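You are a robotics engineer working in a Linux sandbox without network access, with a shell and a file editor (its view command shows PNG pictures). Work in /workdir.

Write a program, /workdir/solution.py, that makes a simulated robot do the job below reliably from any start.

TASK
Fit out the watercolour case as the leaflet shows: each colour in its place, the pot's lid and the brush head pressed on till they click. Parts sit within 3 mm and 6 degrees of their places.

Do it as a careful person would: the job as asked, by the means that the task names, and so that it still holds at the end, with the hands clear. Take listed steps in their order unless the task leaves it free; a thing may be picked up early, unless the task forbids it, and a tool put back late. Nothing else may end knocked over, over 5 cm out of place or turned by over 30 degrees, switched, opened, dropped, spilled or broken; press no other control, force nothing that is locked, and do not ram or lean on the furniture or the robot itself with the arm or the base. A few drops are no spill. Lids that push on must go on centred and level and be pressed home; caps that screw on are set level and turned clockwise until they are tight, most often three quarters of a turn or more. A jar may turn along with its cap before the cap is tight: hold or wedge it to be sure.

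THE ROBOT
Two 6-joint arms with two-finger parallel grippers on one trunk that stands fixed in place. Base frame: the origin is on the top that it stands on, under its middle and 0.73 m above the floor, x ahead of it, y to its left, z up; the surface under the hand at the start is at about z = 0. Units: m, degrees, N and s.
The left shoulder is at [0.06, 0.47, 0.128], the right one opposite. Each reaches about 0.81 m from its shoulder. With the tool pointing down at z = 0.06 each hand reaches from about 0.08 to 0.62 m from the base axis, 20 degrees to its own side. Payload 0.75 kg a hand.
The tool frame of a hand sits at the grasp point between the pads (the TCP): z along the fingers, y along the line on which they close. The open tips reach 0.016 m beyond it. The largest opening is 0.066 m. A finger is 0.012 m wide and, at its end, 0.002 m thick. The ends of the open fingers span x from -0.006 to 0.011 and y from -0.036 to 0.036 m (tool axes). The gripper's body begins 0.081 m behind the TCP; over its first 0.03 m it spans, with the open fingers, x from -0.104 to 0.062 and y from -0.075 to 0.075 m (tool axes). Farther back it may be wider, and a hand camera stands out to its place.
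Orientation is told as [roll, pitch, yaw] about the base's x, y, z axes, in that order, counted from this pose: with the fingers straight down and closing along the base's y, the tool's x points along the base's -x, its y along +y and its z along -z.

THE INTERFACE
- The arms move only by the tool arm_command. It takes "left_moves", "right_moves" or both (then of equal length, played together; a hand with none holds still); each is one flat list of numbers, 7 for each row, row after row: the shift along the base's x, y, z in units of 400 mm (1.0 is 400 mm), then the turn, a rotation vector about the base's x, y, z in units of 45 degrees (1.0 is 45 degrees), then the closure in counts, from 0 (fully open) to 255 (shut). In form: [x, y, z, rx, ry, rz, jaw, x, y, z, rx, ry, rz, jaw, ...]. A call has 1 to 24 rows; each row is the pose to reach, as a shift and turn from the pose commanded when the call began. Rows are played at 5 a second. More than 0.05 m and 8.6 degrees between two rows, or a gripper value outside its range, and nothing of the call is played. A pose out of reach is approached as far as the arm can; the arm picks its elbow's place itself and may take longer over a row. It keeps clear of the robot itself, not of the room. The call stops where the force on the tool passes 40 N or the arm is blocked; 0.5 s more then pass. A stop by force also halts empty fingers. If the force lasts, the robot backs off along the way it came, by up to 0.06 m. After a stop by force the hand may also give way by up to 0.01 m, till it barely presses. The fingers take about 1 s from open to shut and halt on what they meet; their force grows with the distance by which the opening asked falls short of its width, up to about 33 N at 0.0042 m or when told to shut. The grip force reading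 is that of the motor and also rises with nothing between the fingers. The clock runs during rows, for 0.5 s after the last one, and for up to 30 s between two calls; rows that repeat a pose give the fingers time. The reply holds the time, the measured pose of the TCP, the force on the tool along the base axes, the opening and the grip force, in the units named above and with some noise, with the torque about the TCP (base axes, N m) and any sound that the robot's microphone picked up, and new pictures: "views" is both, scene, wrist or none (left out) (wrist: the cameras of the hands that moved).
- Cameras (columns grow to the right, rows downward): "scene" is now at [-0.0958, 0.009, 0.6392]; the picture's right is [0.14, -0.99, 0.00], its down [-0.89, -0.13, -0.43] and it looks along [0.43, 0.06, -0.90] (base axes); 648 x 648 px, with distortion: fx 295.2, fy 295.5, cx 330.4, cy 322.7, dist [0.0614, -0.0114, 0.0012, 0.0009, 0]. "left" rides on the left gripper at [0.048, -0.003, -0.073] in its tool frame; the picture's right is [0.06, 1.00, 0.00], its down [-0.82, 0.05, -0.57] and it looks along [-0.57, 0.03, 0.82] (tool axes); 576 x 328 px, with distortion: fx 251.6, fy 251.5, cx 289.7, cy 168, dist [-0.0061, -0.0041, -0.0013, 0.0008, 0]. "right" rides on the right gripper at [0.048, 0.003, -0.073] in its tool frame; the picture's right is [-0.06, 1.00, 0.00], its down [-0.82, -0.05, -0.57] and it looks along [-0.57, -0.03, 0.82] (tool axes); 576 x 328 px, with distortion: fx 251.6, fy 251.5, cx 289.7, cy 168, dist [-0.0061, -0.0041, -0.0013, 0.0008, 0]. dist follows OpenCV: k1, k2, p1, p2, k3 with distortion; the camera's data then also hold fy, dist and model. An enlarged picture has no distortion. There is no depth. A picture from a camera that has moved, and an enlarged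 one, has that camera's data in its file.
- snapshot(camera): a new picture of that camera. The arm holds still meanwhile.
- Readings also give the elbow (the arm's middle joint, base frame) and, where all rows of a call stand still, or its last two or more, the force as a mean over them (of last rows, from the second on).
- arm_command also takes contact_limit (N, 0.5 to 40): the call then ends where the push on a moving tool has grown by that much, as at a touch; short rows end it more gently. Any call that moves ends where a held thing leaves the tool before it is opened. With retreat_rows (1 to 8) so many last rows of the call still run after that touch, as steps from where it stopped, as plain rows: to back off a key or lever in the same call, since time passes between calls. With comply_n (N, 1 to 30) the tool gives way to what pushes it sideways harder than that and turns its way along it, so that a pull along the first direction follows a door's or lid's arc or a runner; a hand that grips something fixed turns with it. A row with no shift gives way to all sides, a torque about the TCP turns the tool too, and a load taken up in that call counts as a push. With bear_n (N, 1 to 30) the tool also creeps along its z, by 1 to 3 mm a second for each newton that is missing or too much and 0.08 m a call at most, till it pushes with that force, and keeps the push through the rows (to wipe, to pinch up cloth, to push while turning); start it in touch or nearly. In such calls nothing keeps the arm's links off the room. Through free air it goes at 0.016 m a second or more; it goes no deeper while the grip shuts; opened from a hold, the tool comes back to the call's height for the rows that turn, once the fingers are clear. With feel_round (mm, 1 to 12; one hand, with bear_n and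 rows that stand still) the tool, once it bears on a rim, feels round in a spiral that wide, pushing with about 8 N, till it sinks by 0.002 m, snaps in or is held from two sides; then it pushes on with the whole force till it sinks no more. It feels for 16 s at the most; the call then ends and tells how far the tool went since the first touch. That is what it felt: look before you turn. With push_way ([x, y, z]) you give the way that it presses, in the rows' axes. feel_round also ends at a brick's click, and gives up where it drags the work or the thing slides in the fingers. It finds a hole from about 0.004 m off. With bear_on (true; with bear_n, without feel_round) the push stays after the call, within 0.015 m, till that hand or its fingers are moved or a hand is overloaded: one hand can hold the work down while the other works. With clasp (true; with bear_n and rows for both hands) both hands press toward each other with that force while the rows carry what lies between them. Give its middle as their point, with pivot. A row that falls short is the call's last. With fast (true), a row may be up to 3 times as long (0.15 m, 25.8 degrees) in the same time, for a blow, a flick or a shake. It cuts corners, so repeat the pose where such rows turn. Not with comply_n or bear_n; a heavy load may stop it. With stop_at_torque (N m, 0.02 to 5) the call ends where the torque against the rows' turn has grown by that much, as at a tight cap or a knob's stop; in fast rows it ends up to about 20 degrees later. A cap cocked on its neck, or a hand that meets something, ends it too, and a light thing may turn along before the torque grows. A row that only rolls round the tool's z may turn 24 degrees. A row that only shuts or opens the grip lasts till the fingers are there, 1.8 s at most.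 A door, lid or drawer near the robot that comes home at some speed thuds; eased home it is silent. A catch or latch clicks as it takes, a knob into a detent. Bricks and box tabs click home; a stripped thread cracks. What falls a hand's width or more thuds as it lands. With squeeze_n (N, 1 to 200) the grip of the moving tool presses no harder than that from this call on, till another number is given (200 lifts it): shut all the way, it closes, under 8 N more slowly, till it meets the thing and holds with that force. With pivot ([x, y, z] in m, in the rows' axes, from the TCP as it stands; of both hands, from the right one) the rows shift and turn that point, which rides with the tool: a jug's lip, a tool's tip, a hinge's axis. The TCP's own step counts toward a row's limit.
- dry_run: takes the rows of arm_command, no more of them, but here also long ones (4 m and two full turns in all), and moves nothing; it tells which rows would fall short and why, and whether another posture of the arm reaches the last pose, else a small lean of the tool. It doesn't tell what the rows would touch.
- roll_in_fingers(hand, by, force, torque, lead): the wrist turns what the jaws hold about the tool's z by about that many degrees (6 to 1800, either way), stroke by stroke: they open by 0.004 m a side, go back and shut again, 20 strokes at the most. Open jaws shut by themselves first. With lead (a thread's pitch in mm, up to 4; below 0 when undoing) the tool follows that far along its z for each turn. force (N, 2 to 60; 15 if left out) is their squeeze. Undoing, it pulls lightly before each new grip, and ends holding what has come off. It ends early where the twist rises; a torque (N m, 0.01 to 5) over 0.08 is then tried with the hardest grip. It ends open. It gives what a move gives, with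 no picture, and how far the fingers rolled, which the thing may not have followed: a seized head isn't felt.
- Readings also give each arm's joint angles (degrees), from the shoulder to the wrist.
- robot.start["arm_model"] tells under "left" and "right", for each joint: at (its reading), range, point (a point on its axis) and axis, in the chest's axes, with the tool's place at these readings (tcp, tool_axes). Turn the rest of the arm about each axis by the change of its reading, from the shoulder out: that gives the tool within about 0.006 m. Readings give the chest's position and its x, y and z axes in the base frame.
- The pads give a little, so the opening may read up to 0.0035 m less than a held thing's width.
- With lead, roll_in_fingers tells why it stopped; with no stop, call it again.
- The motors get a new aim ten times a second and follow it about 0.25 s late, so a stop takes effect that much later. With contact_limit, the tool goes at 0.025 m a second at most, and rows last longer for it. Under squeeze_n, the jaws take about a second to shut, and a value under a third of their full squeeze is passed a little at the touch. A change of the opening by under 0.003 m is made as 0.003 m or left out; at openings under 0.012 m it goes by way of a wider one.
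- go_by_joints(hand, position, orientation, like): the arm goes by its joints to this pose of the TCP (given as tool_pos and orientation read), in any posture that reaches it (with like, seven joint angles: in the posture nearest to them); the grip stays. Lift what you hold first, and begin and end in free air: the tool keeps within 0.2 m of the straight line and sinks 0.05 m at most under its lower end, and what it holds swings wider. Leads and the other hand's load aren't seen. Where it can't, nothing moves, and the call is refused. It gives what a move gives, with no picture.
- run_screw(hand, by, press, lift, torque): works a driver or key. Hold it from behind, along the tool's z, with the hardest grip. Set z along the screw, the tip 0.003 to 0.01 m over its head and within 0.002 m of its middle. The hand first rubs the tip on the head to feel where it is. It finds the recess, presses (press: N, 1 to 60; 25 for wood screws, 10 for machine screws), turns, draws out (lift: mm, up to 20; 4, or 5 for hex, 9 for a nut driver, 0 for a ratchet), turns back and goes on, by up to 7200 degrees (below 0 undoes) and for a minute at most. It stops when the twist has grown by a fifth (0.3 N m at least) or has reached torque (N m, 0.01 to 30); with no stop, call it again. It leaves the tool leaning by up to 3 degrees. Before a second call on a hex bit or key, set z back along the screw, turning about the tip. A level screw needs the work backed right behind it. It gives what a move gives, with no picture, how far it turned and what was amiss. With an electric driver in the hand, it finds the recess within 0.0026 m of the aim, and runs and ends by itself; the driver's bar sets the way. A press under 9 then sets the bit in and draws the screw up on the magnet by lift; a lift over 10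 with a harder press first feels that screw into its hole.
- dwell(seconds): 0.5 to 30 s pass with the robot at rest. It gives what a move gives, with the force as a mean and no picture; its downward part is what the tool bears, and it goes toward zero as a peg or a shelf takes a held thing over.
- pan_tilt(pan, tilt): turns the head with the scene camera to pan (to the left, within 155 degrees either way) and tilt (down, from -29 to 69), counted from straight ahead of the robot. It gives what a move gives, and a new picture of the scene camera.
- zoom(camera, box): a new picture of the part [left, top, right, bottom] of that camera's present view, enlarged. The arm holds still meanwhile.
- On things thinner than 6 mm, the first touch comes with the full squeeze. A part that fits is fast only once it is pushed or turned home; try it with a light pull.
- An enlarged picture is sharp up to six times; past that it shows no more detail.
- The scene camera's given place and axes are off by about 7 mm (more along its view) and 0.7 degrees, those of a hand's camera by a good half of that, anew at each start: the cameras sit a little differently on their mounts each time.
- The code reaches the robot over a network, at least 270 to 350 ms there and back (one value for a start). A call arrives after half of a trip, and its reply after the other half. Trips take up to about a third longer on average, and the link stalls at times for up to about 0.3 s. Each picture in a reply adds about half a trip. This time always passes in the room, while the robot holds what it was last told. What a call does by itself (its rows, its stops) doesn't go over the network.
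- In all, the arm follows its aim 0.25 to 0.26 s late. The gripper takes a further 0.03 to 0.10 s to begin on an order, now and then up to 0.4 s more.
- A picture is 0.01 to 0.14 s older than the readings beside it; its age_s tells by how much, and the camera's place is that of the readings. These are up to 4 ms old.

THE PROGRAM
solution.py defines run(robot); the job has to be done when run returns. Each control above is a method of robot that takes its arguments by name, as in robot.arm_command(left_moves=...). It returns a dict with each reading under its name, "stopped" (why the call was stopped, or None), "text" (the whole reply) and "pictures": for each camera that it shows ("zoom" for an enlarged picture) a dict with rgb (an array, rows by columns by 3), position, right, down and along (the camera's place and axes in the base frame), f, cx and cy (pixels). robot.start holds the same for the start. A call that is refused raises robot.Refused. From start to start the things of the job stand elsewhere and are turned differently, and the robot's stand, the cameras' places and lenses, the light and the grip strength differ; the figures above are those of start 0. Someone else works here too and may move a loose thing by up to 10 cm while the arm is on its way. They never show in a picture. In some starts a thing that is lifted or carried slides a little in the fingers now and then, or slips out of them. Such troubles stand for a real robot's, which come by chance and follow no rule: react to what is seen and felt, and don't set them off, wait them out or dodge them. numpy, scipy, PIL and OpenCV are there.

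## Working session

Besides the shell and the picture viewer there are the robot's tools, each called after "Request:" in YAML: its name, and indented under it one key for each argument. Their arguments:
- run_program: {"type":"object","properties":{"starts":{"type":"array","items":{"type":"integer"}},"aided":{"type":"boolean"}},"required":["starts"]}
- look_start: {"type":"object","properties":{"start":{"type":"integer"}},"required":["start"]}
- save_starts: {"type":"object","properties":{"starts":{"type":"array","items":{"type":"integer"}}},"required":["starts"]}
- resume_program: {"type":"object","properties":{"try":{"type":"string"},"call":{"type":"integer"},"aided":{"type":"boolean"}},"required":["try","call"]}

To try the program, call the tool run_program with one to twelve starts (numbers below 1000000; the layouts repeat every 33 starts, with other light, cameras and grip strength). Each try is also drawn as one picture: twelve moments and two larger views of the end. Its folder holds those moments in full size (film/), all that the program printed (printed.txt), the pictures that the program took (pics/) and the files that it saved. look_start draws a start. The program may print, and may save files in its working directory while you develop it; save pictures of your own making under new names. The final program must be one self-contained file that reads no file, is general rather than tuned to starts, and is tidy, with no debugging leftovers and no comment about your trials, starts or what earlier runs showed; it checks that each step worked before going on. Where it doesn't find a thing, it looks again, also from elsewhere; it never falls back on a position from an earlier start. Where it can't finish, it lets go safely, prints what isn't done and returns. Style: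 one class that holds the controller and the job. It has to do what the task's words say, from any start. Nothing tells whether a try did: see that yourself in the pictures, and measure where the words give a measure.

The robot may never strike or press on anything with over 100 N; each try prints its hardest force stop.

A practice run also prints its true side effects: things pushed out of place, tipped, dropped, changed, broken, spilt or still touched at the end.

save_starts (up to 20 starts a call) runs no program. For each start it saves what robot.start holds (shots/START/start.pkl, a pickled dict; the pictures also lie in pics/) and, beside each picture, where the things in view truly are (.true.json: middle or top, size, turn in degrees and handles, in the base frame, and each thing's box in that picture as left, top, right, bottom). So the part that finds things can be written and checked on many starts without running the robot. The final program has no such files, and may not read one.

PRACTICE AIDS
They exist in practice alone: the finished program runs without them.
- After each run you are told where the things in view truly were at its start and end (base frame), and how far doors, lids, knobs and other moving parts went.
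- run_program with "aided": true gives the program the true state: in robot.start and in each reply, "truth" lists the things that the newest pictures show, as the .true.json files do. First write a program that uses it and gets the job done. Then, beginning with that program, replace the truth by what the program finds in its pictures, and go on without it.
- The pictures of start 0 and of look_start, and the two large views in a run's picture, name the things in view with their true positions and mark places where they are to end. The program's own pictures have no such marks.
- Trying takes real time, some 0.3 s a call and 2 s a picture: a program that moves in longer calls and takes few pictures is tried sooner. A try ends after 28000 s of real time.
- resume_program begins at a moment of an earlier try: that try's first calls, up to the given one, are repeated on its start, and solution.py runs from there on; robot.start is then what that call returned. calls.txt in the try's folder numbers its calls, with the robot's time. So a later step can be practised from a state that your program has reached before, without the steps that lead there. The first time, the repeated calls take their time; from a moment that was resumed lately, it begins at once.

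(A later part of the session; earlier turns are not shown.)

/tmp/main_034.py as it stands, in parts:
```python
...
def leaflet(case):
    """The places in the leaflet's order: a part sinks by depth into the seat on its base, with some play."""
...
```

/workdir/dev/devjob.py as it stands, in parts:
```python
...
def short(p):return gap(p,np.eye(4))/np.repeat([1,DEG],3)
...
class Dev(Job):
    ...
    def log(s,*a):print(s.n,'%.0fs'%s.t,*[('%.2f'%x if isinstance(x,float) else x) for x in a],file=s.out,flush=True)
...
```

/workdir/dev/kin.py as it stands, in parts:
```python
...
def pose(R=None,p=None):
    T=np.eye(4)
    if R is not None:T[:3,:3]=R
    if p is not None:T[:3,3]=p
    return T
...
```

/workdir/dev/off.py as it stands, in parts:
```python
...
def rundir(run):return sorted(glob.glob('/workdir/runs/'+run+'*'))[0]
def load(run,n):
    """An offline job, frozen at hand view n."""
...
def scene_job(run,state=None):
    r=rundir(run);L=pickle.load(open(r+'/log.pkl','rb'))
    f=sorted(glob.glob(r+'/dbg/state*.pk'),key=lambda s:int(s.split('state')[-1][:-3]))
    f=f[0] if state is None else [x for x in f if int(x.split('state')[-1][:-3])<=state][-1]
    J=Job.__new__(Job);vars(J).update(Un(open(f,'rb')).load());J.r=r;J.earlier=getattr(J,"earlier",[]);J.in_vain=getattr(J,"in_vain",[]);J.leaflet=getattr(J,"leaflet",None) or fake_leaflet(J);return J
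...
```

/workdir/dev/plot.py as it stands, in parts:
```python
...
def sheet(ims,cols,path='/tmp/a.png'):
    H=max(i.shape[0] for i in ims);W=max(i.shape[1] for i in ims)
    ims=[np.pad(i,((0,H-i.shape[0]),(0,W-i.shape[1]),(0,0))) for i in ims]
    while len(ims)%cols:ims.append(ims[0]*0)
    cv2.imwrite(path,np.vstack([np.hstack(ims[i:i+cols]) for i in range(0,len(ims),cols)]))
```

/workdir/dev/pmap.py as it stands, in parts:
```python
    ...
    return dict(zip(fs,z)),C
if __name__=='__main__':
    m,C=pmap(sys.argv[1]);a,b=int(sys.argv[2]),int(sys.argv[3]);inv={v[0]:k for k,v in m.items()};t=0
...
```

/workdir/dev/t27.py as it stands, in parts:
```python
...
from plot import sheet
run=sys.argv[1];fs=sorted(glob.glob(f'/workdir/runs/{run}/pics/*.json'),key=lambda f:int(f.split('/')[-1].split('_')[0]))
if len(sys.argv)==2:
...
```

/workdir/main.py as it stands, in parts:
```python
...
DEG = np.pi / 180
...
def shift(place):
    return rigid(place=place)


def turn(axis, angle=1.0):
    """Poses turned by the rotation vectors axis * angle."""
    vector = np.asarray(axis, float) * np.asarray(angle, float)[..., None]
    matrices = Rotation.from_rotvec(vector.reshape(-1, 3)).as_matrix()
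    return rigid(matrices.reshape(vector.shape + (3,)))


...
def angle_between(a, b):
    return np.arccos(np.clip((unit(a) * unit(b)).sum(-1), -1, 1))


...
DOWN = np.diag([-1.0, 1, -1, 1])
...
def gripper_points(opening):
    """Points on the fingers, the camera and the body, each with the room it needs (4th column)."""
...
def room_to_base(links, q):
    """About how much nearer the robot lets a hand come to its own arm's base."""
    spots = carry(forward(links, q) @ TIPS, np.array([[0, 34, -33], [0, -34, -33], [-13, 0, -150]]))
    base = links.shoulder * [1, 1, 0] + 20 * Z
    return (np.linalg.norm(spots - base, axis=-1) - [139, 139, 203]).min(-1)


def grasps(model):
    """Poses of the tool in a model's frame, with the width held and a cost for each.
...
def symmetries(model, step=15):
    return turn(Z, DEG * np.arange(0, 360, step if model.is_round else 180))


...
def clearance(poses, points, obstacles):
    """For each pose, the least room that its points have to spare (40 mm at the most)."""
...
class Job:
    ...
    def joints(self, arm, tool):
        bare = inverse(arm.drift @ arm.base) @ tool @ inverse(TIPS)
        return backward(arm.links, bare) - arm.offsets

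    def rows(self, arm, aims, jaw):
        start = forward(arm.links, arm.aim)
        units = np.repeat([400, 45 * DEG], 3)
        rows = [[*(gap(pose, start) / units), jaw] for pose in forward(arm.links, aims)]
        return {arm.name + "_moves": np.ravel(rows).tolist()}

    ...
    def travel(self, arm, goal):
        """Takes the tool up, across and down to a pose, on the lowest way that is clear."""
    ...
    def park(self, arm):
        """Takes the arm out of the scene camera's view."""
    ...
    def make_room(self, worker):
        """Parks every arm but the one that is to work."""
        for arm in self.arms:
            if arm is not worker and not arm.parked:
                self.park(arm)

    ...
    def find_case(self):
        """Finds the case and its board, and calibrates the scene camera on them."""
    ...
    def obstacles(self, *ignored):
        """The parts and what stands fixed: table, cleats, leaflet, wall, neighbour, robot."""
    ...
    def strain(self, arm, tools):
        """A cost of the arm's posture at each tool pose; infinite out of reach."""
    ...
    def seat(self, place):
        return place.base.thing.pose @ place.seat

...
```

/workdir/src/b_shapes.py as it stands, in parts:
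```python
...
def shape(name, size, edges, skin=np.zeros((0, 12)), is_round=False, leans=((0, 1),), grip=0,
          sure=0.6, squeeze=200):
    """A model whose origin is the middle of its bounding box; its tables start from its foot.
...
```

View /tmp/b.png

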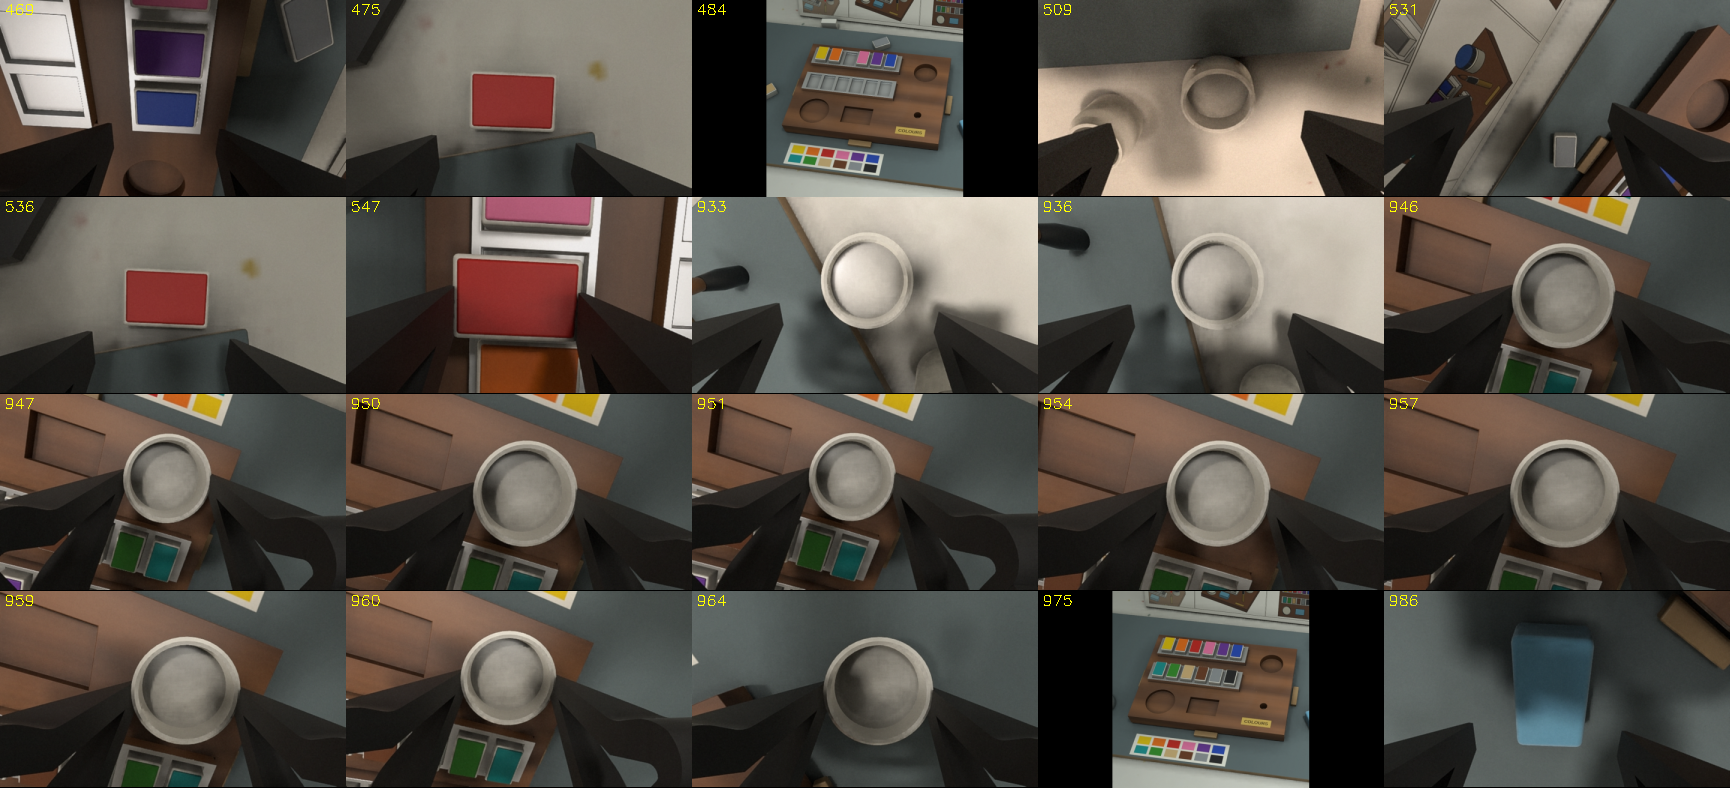

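View /tmp/a.png

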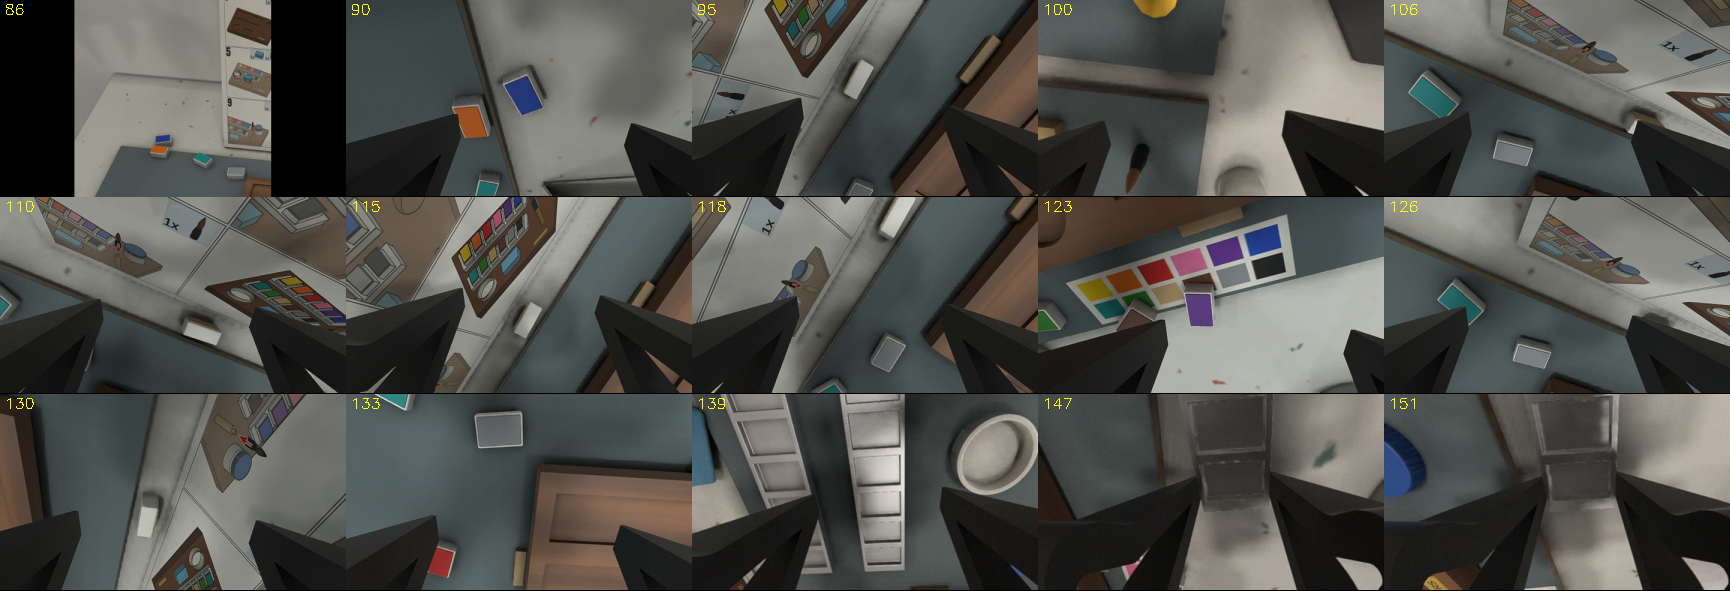

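```bash
cd /workdir/dev; cat > scn.py <<'E'
from off import *
import re
class Fake:
    Refused=KeyError
    def __init__(s,run):
        s.fs=sorted(glob.glob(rundir(run)+'/pics/*.json'),key=lambda f:int(os.path.basename(f).split('_')[0]))[3:]
    def pic(s):
        f=s.fs.pop(0);j=json.load(open(f));j['rgb']=cv2.imread(f[:-4]+'png')[...,::-1];return j
    def pan_tilt(s,**k):return dict(pictures=dict(scene=s.pic()))
    def zoom(s,**k):return dict(pictures=dict(zoom=s.pic()))
    def dry_run(s,**k):return dict(text='')
def scene(run):
    J=scene_job('043_start19');J.robot=Fake(run);J.casts={};J.grasps={m.name:grasps(m) for m in PARTS};J.find_case();J.in_vain=[]
    for a in J.arms:a.offsets=np.zeros(6);a.base=np.eye(4);a.drift=np.eye(4)
    J.is_allowed=lambda arm,tool:room_to_base(arm.links,J.joints(arm,tool))>0
    return J
def put(J,model,x,y,z,yaw):
    t=SimpleNamespace(shape=model,pose=shift((x,y,z))@turn(Z,yaw*DEG),looks=0);J.things.append(t);return t
def fill(J,n):
    for p in J.places[:n]:p.thing=SimpleNamespace(shape=p.shape,pose=J.seat(p));J.things.append(p.thing)
def why(J,t):
    ob=J.obstacles(t);o=J.grasps[t.shape.name];tools=(t.pose@symmetries(t.shape)[:,None]@o.poses).reshape(-1,4,4);w=np.tile(o.widths,len(tools)//len(o.widths));k=tools[:,2,2]<-.4;tools,w=tools[k],w[k]
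    for arm in J.arms:
        st=J.strain(arm,tools)+J.strain(arm,shift(30*Z)@tools);ok=np.isfinite(st);print(arm.name,'reachable',ok.sum(),'of',len(ok))
        if not ok.any():continue
        R=np.array([[clearance(T[None],gripper_points(x+8),[b])[0] for b in ob] for T,x in zip(tools[ok],w[ok])]);rb=room_to_base(arm.links,J.joints(arm,tools[ok]))
        for i in np.argsort(-np.minimum(R.min(1),rb))[:4]:print('   w',w[ok][i],'lean %.0f'%(angle_between(tools[ok][i,:3,2],-Z)/DEG),'room %.1f'%R[i].min(),'by',R[i].argmin(),'base %.0f'%rb[i],'strain %.1f'%st[ok][i])
if __name__=='__main__':
    J=scene('044_start22');print(short(J.case.pose),short(J.leaflet.pose));d=J.case.pose[:3,3]-(355.2,32.8,26);print(d)
    fill(J,2)
    for name,a in(('beige',(167,73,7,-167)),('red',(630,268,7,67)),('purple',(543,29,10,168))):
        t=put(J,PAN,*(np.array(a[:3])+d),a[3]);print(name);why(J,t)
    J=scene('044_start26');print(short(J.case.pose),short(J.leaflet.pose));d=J.case.pose[:3,3]-(355.5,133.5,26);print(d)
    t=put(J,PAN,*(np.array((177,411,7))+d),116);print('yellow');why(J,t)
    t=put(J,CARRIER,*(np.array((125,-24,6))+d),-115);print('carrier');why(J,t)
    J=scene('044_start23');print(short(J.case.pose),short(J.leaflet.pose));d=J.case.pose[:3,3]-(357.5,183,26);print(d)
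    t=put(J,PAN,*(np.array((185,564,7))+d),168);print('red');why(J,t)
E
python3 scn.py
```

```text
[352.68  29.81  26.    -0.    -0.     0.4 ] [667.22  32.03 107.08   0.21 -60.     0.37]
[-2.52 -2.99 -0.  ]
beige
left reachable 176 of 272
   w 20.0 lean 0 room 9.5 by 0 base 246 strain 0.2
   w 31.0 lean 0 room 9.5 by 0 base 234 strain 0.2
   w 31.0 lean 0 room 9.5 by 0 base 234 strain 0.2
   w 20.0 lean 0 room 9.5 by 0 base 246 strain 0.2
right reachable 172 of 272
   w 20.0 lean 0 room 9.5 by 0 base 376 strain 1.9
   w 20.0 lean 0 room 9.5 by 0 base 353 strain 2.3
   w 20.0 lean 0 room 9.5 by 0 base 353 strain 2.3
   w 31.0 lean 0 room 9.5 by 0 base 370 strain 1.8
red
left reachable 20 of 272
   w 20.0 lean 38 room -21.2 by 3 base 331 strain 6.4
   w 20.0 lean 38 room -21.2 by 3 base 331 strain 6.4
   w 20.0 lean 38 room -22.3 by 3 base 332 strain 6.4
   w 20.0 lean 38 room -22.3 by 3 base 332 strain 6.4
right reachable 0 of 272
purple
left reachable 48 of 272
   w 31.0 lean 30 room 1.9 by 3 base 410 strain 5.6
   w 31.0 lean 30 room 1.9 by 3 base 410 strain 5.6
   w 31.0 lean 23 room 1.2 by 3 base 405 strain 7.4
   w 31.0 lean 23 room 1.2 by 3 base 405 strain 7.4
right reachable 32 of 272
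   w 20.0 lean 38 room -23.3 by 3 base 431 strain 10.6
   w 20.0 lean 38 room -23.3 by 3 base 431 strain 10.6
   w 20.0 lean 38 room -24.3 by 3 base 431 strain 10.9
   w 20.0 lean 38 room -24.3 by 3 base 431 strain 10.9
[360.28 129.03  26.    -0.    -0.     0.21] [672.45  97.68 102.75   0.11 -60.     0.19]
[ 4.78 -4.47 -0.  ]
yellow
left reachable 150 of 272
   w 31.0 lean 30 room -2.8 by 12 base -1 strain 14.4
   w 31.0 lean 30 room -2.8 by 12 base -1 strain 14.4
   w 31.0 lean 38 room -4.0 by 12 base 2 strain 14.2
   w 31.0 lean 38 room -4.0 by 12 base 2 strain 14.2
right reachable 0 of 272
carrier
left reachable 96 of 136
   w 38.0 lean 38 room -3.0 by 7 base 229 strain 5.4
   w 38.0 lean 38 room -3.0 by 7 base 229 strain 5.4
   w 38.0 lean 38 room -3.8 by 7 base 230 strain 5.4
   w 38.0 lean 38 room -3.8 by 7 base 230 strain 5.4
right reachable 80 of 136
   w 38.0 lean 38 room -3.0 by 7 base 321 strain 11.8
   w 38.0 lean 38 room -3.0 by 7 base 321 strain 11.8
   w 38.0 lean 38 room -3.8 by 7 base 320 strain 11.4
   w 38.0 lean 38 room -3.8 by 7 base 320 strain 11.4
[355.38 180.1   26.    -0.    -0.    -0.09] [668.67 174.62 104.91  -0.05 -60.    -0.08]
[-2.12 -2.9  -0.  ]
red
left reachable 160 of 272
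   w 31.0 lean 23 room 1.1 by 12 base 2 strain 11.5
   w 31.0 lean 23 room 1.1 by 12 base 2 strain 11.5
   w 31.0 lean 30 room -0.4 by 12 base 6 strain 10.9
   w 31.0 lean 30 room -0.4 by 12 base 6 strain 10.9
right reachable 0 of 272
```

```bash
cd /workdir; cat > solution.py <<'E'
import sys
sys.path.insert(0,'/workdir');sys.path.insert(0,'/workdir/dev')
from devjob import *
def run(robot):
    J=Dev(robot);J.make_room(None);J.find_case();L,R=J.arms
    def ok(arm,tool,inward,jaw):
        outside,q=J.joints(arm,shift([60*Z-100*inward,0*Z])@tool)
        aims=np.vstack([np.linspace(arm.aim,outside,12)[1:],q])
        t=robot.dry_run(**J.rows(arm,aims,jaw))['text'];return 'short' not in t,t,q
    def least(arm,centre,ang,yaw,lean,jaw,roll=0):
        out=turn(Z,ang*DEG)[:3,0];lo,hi=40,200
        for _ in range(6):
            m=(lo+hi)/2;tool=shift(centre+m*out+7*Z)@turn(np.cross(Z,out),lean*DEG)@turn(Z,(ang+yaw)*DEG)@DOWN
            g,t,q=ok(arm,tool,-out,jaw)
            if g:hi=m
            else:lo=m;why=t
        tool=shift(centre+hi*out+7*Z)@turn(np.cross(Z,out),lean*DEG)@turn(Z,(ang+yaw)*DEG)@DOWN
        J.log('ang',ang,'yaw',yaw,'lean',lean,'jaw',jaw,'least',hi,'model',float(room_to_base(arm.links,J.joints(arm,tool))),(J.joints(arm,tool)/DEG).round(),locals().get('why','')[:170].replace('\n',' '))
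    for yaw,lean in((0,0),(90,0),(180,0),(0,25),(180,25),(90,25)):least(L,np.zeros(3),10,yaw,lean,85)
    b=L.links.shoulder*[1,1,0]
    for yaw,lean in((0,30),(180,30),(90,30),(0,45),(180,45)):
        for jaw in(0,255):least(L,b,-25,yaw,lean,jaw)
    for i,(p,yaw,tilt) in enumerate((((190,60,110),20,-35),((200,130,60),35,-35),((120,230,110),-100,-30))):
        tool=shift(p)@turn(Z,yaw*DEG)@turn(Y,-tilt*DEG)@turn(Z,np.pi)@DOWN
        try:J.travel(L,tool);robot.snapshot(camera='left')
        except Exception as e:J.log(e)
    J.park(L);robot.pan_tilt(pan=50,tilt=69);robot.zoom(camera='scene',box=[174,250,474,550]);robot.pan_tilt(pan=0,tilt=69);robot.zoom(camera='scene',box=[224,330,424,530])
E
```

```text
(no output)
```

Request:
run_program:
  starts: [26]
  aided: true

```text
start 26: the program ran to its end; ended at 73 s after 116 calls; force stops 0; side effects: none; picture: runs/047_start26/film.png
truly, at the start (base frame, m): pan carrier middle [0.125, -0.024, 0.006], turned -115.0 degrees; pan carrier middle [0.41, -0.053, 0.018], turned 176.0 degrees; yellow paint pan middle [0.177, 0.411, 0.007], turned 116.0 degrees; orange paint pan middle [0.157, 0.278, 0.007], turned -18.0 degrees; red paint pan middle [0.184, 0.23, 0.007], turned -7.0 degrees; pink paint pan middle [0.477, 0.443, 0.019], turned -61.0 degrees; purple paint pan middle [0.539, 0.483, 0.007], turned -140.0 degrees; blue paint pan middle [0.46, 0.562, 0.007], turned -19.0 degrees; teal paint pan middle [0.193, 0.343, 0.015], turned 138.0 degrees; green paint pan middle [0.527, 0.526, 0.015], turned 85.0 degrees; beige paint pan middle [0.209, 0.137, 0.019], turned 23.0 degrees; brown paint pan middle [0.518, 0.349, 0.019], turned 136.0 degrees; grey paint pan middle [0.412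, 0.38, 0.019], turned -4.0 degrees; black paint pan middle [0.298, 0.535, 0.019], turned -179.0 degrees; mixing dish middle [0.525, -0.183, 0.019], turned 151.0 degrees; blotting block middle [0.265, -0.066, 0.023], turned 20.0 degrees
truly, at the end (base frame, m): pan carrier middle [0.125, -0.024, 0.006], turned -115.0 degrees; pan carrier middle [0.41, -0.053, 0.018], turned 176.0 degrees; yellow paint pan middle [0.177, 0.411, 0.007], turned 116.0 degrees; orange paint pan middle [0.157, 0.278, 0.007], turned -18.0 degrees; red paint pan middle [0.184, 0.23, 0.007], turned -7.0 degrees; pink paint pan middle [0.477, 0.443, 0.019], turned -61.0 degrees; purple paint pan middle [0.539, 0.483, 0.007], turned -140.0 degrees; blue paint pan middle [0.46, 0.562, 0.007], turned -19.0 degrees; teal paint pan middle [0.193, 0.343, 0.015], turned 138.0 degrees; green paint pan middle [0.527, 0.526, 0.015], turned 85.0 degrees; beige paint pan middle [0.209, 0.137, 0.019], turned 23.0 degrees; brown paint pan middle [0.518, 0.349, 0.019], turned 136.0 degrees; grey paint pan middle [0.412, 0.38, 0.019], turned -4.0 degrees; black paint pan middle [0.298, 0.535, 0.019], turned -179.0 degrees; mixing dish middle [0.525, -0.183, 0.019], turned 151.0 degrees; blotting block middle [0.265, -0.066, 0.023], turned 20.0 degrees
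```

```bash
cd /workdir; r=$(ls -d runs/*_start26 | tail -1); cut -c1-260 $r/log.txt; ls $r/pics | tail -14 | grep png; cd dev; python3 - <<'E'
import glob,cv2
from plot import sheet
r=sorted(glob.glob('/workdir/runs/*_start26'))[-1];fs=sorted(glob.glob(r+'/pics/*.png'))
fs=[f for f in fs if 'left' in f][1:]+[f for f in fs if 'zoom' in f][-2:]
sheet([cv2.copyMakeBorder(i,0,648-i.shape[0],0,648-i.shape[1],0) for i in map(cv2.imread,fs)],3)
E
```

```text
0 5s ang 10 yaw 0 lean 0 jaw 85 least 75.00 model 272.46 [-88.  28.  91.   0.  62. -98.] left hand would fall short: row 12 (row 12: the arm would meet the robot's body; short by 0.004 m and 0.0 degrees; no clear posture reaches the last pose from here; it do
0 5s ang 10 yaw 90 lean 0 jaw 85 least 165.00 model 257.73 [ -77.   26.   93.    0.   61. -177.] left hand would fall short: row 12 (row 12: joint 6 at its end (1 is at the shoulder); short by 0.011 m and 1.0 degrees; no clear posture reaches the last pose fro
0 5s ang 10 yaw 180 lean 0 jaw 85 least 200 model 271.78 [-73.  28.  91.   0.  61.  97.] left hand would fall short: row 11, 12 (row 11: joint 6 at its end (1 is at the shoulder); short by 0.017 m and 74.0 degrees; another posture of the arm reaches the last 
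0 5s ang 10 yaw 0 lean 25 jaw 85 least 42.50 model 264.80 [-80.  29.  93. -29.  61. -75.] 
0 5s ang 10 yaw 180 lean 25 jaw 85 least 200 model 280.00 [-62.  33.  86. -25.  71. 118.] left hand would fall short: row 11, 12 (row 11: joint 6 at its end (1 is at the shoulder); short by 0.015 m and 69.0 degrees; another posture of the arm reaches the last 
0 5s ang 10 yaw 90 lean 25 jaw 85 least 85.00 model 253.17 [ -75.   29.   94.  -28.   63. -161.] left hand would fall short: row 12 (row 12: the arm would meet the robot's body; short by 0.004 m and 0.0 degrees; no clear posture reaches the last pose from here
0 5s ang -25 yaw 0 lean 30 jaw 0 least 107.50 model -9.48 [-25.  -4. 147.   0.  67.   0.] left hand would fall short: row 12 (row 12: the arm would meet the robot's body; short by 0.004 m and 0.0 degrees; no clear posture reaches the last pose from here; it do
0 5s ang -25 yaw 0 lean 30 jaw 255 least 107.50 model -9.48 [-25.  -4. 147.   0.  67.   0.] left hand would fall short: row 12 (row 12: the arm would meet the robot's body; short by 0.004 m and 0.0 degrees; no clear posture reaches the last pose from here; it 
0 5s ang -25 yaw 180 lean 30 jaw 0 least 200 model 80.71 [ -25.    8.  129.    0.   73. -180.] left hand would fall short: row 11, 12 (row 11: joint 6 at its end (1 is at the shoulder); short by 0.009 m and 4.0 degrees; no clear posture reaches the last pose f
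0 5s ang -25 yaw 180 lean 30 jaw 255 least 200 model 80.71 [ -25.    8.  129.    0.   73. -180.] left hand would fall short: row 11, 12 (row 11: joint 6 at its end (1 is at the shoulder); short by 0.009 m and 4.0 degrees; no clear posture reaches the last pose
0 5s ang -25 yaw 90 lean 30 jaw 0 least 145.00 model -2.99 [-24.   1. 140.   1.  69. -89.] left hand would fall short: row 12 (row 12: the arm would meet the robot's body; short by 0.006 m and 0.0 degrees; no clear posture reaches the last pose from here; it d
0 5s ang -25 yaw 90 lean 30 jaw 255 least 145.00 model -2.99 [-24.   1. 140.   1.  69. -89.] left hand would fall short: row 12 (row 12: the arm would meet the robot's body; short by 0.006 m and 0.0 degrees; no clear posture reaches the last pose from here; it
0 5s ang -25 yaw 0 lean 45 jaw 0 least 100.00 model -10.65 [-25.   9. 141.   0.  75.  -0.] left hand would fall short: row 12 (row 12: the arm would meet the robot's body; short by 0.004 m and 0.0 degrees; no clear posture reaches the last pose from here; it d
0 5s ang -25 yaw 0 lean 45 jaw 255 least 100.00 model -10.65 [-25.   9. 141.   0.  75.  -0.] left hand would fall short: row 12 (row 12: the arm would meet the robot's body; short by 0.004 m and 0.0 degrees; no clear posture reaches the last pose from here; it
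0 5s ang -25 yaw 180 lean 45 jaw 0 least 200 model 87.14 [ -25.   19.  120.    0.   85. -180.] left hand would fall short: row 11, 12 (row 11: joint 6 at its end (1 is at the shoulder); short by 0.009 m and 4.0 degrees; no clear posture reaches the last pose f
0 5s ang -25 yaw 180 lean 45 jaw 255 least 200 model 87.14 [ -25.   19.  120.    0.   85. -180.] left hand would fall short: row 11, 12 (row 11: joint 6 at its end (1 is at the shoulder); short by 0.009 m and 4.0 degrees; no clear posture reaches the last pose
114_left.png
116_left.png
120_left.png
123_scene.png
124_zoom.png
125_scene.png
126_zoom.png
```

View /tmp/a.png

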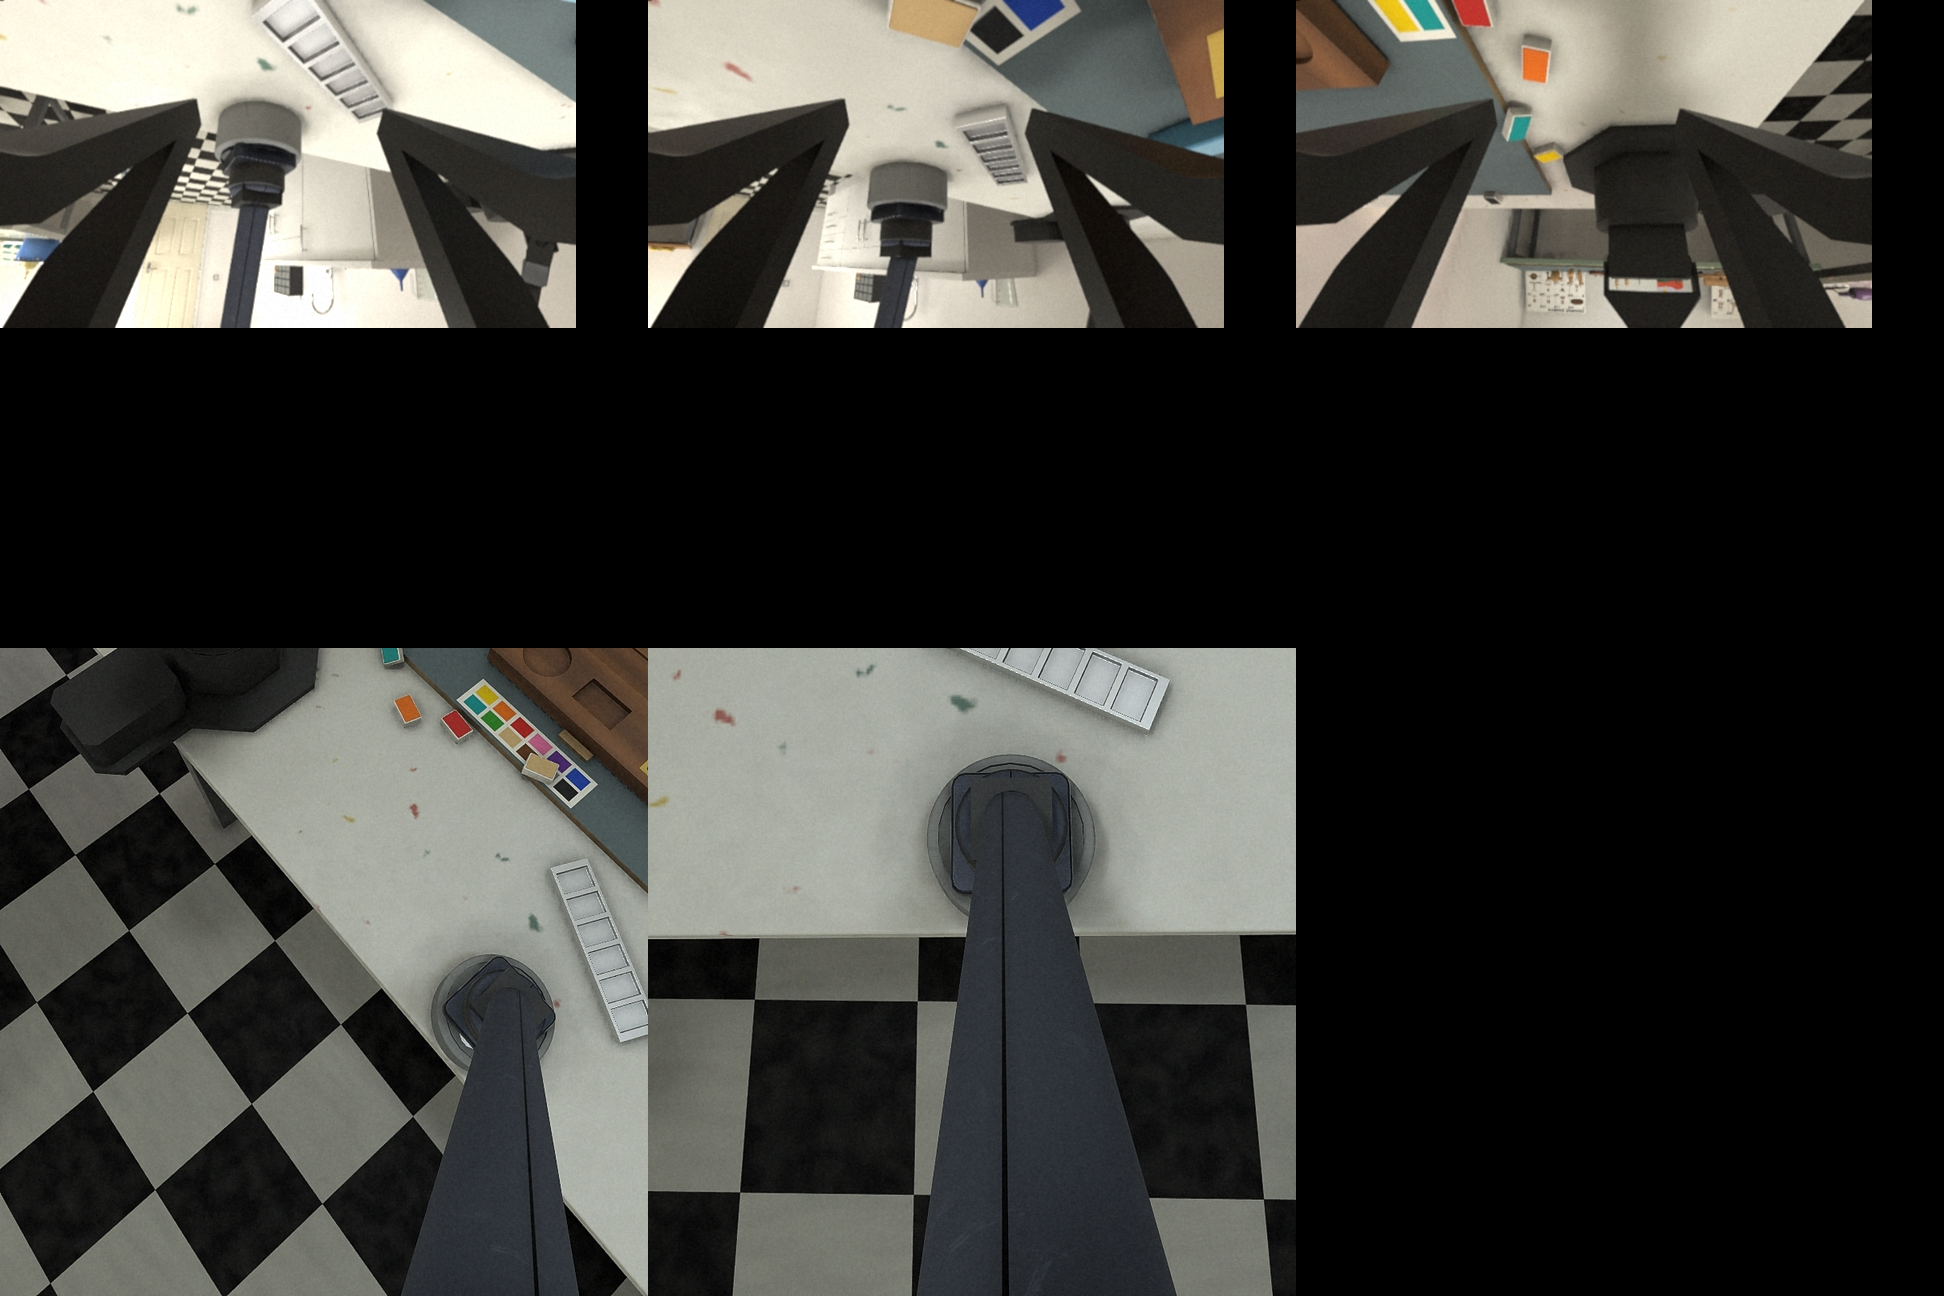

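```bash
cd /workdir; ls; cat build.sh; wc -l src/*.py; ls dev | head -100; ls runs | tail -20
```

```text
__pycache__
build.sh
dev
main.py
mont.py
pics
runs
shots
solution.py
src
start0
#!/bin/bash
cd /workdir; python3 - <<'P'
import glob,re
s=''.join(open(f).read() for f in sorted(glob.glob('src/[a-z]_*.py')))
s=re.sub(r'\n+(# -{20,} \w[^\n]*\n)',r'\n\n\n\1',s)
s=re.sub(r'\n+(class Job|def run\(robot)',r'\n\n\n\1',s)
open('main.py','w').write(s)
P
   151 src/a_geom.py
   227 src/b_shapes.py
   291 src/c_vision.py
   115 src/d_gripper.py
   257 src/e_job.py
   228 src/f_detect.py
   128 src/g_plan.py
    64 src/h_calibrate.py
   279 src/i_handle.py
   161 src/j_run.py
     3 src/z_run.py
  1904 total
__pycache__
an1.py
an2.py
an3.py
an4.py
an5.py
an6.py
armfit.py
armfit2.py
ba.py
body.py
cal0.pkl
cal0.py
cal1.pkl
cal1.py
casefit.py
col1.py
col2.py
data.py
det1.py
det2.py
det3.py
det4.py
det5.py
devjob.py
dry1.py
dry2.py
dry3.py
ed.py
endpics.py
exp1.py
fing2.py
fing3.py
fingfit.py
geo.py
gr.py
gr2.py
kin.py
l.sh
main_036.py
main_043.py
o1.py
off.py
old_main.py
partfit.py
partfit2.py
plan1.py
plot.py
pmap.py
prof.py
reg.py
s.py
scene0.pkl
scenefit.py
scn.py
shp.py
sol_037.py
sol_044.py
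sol_carriers.py
sol_dev.py
st.py
sv.py
t1.py
t10.py
t11.py
t12.py
t13.py
t14.py
t15.py
t16.py
t17.py
t18.py
t19.py
t2.py
t20.py
t21.py
t22.py
t23.py
t24.py
t25.py
t26.py
t27.py
t28.py
t3.py
t4.py
t5.py
t6.py
t7.py
t8.py
t9.py
vis.py
wb.py
wb2.py
042_start83
043_start100
043_start101
043_start102
043_start13
043_start19
043_start84
043_start85
043_start99
044_start20
044_start21
044_start22
044_start23
044_start24
044_start25
044_start26
044_start27
045_start21
046_start21
047_start26
```

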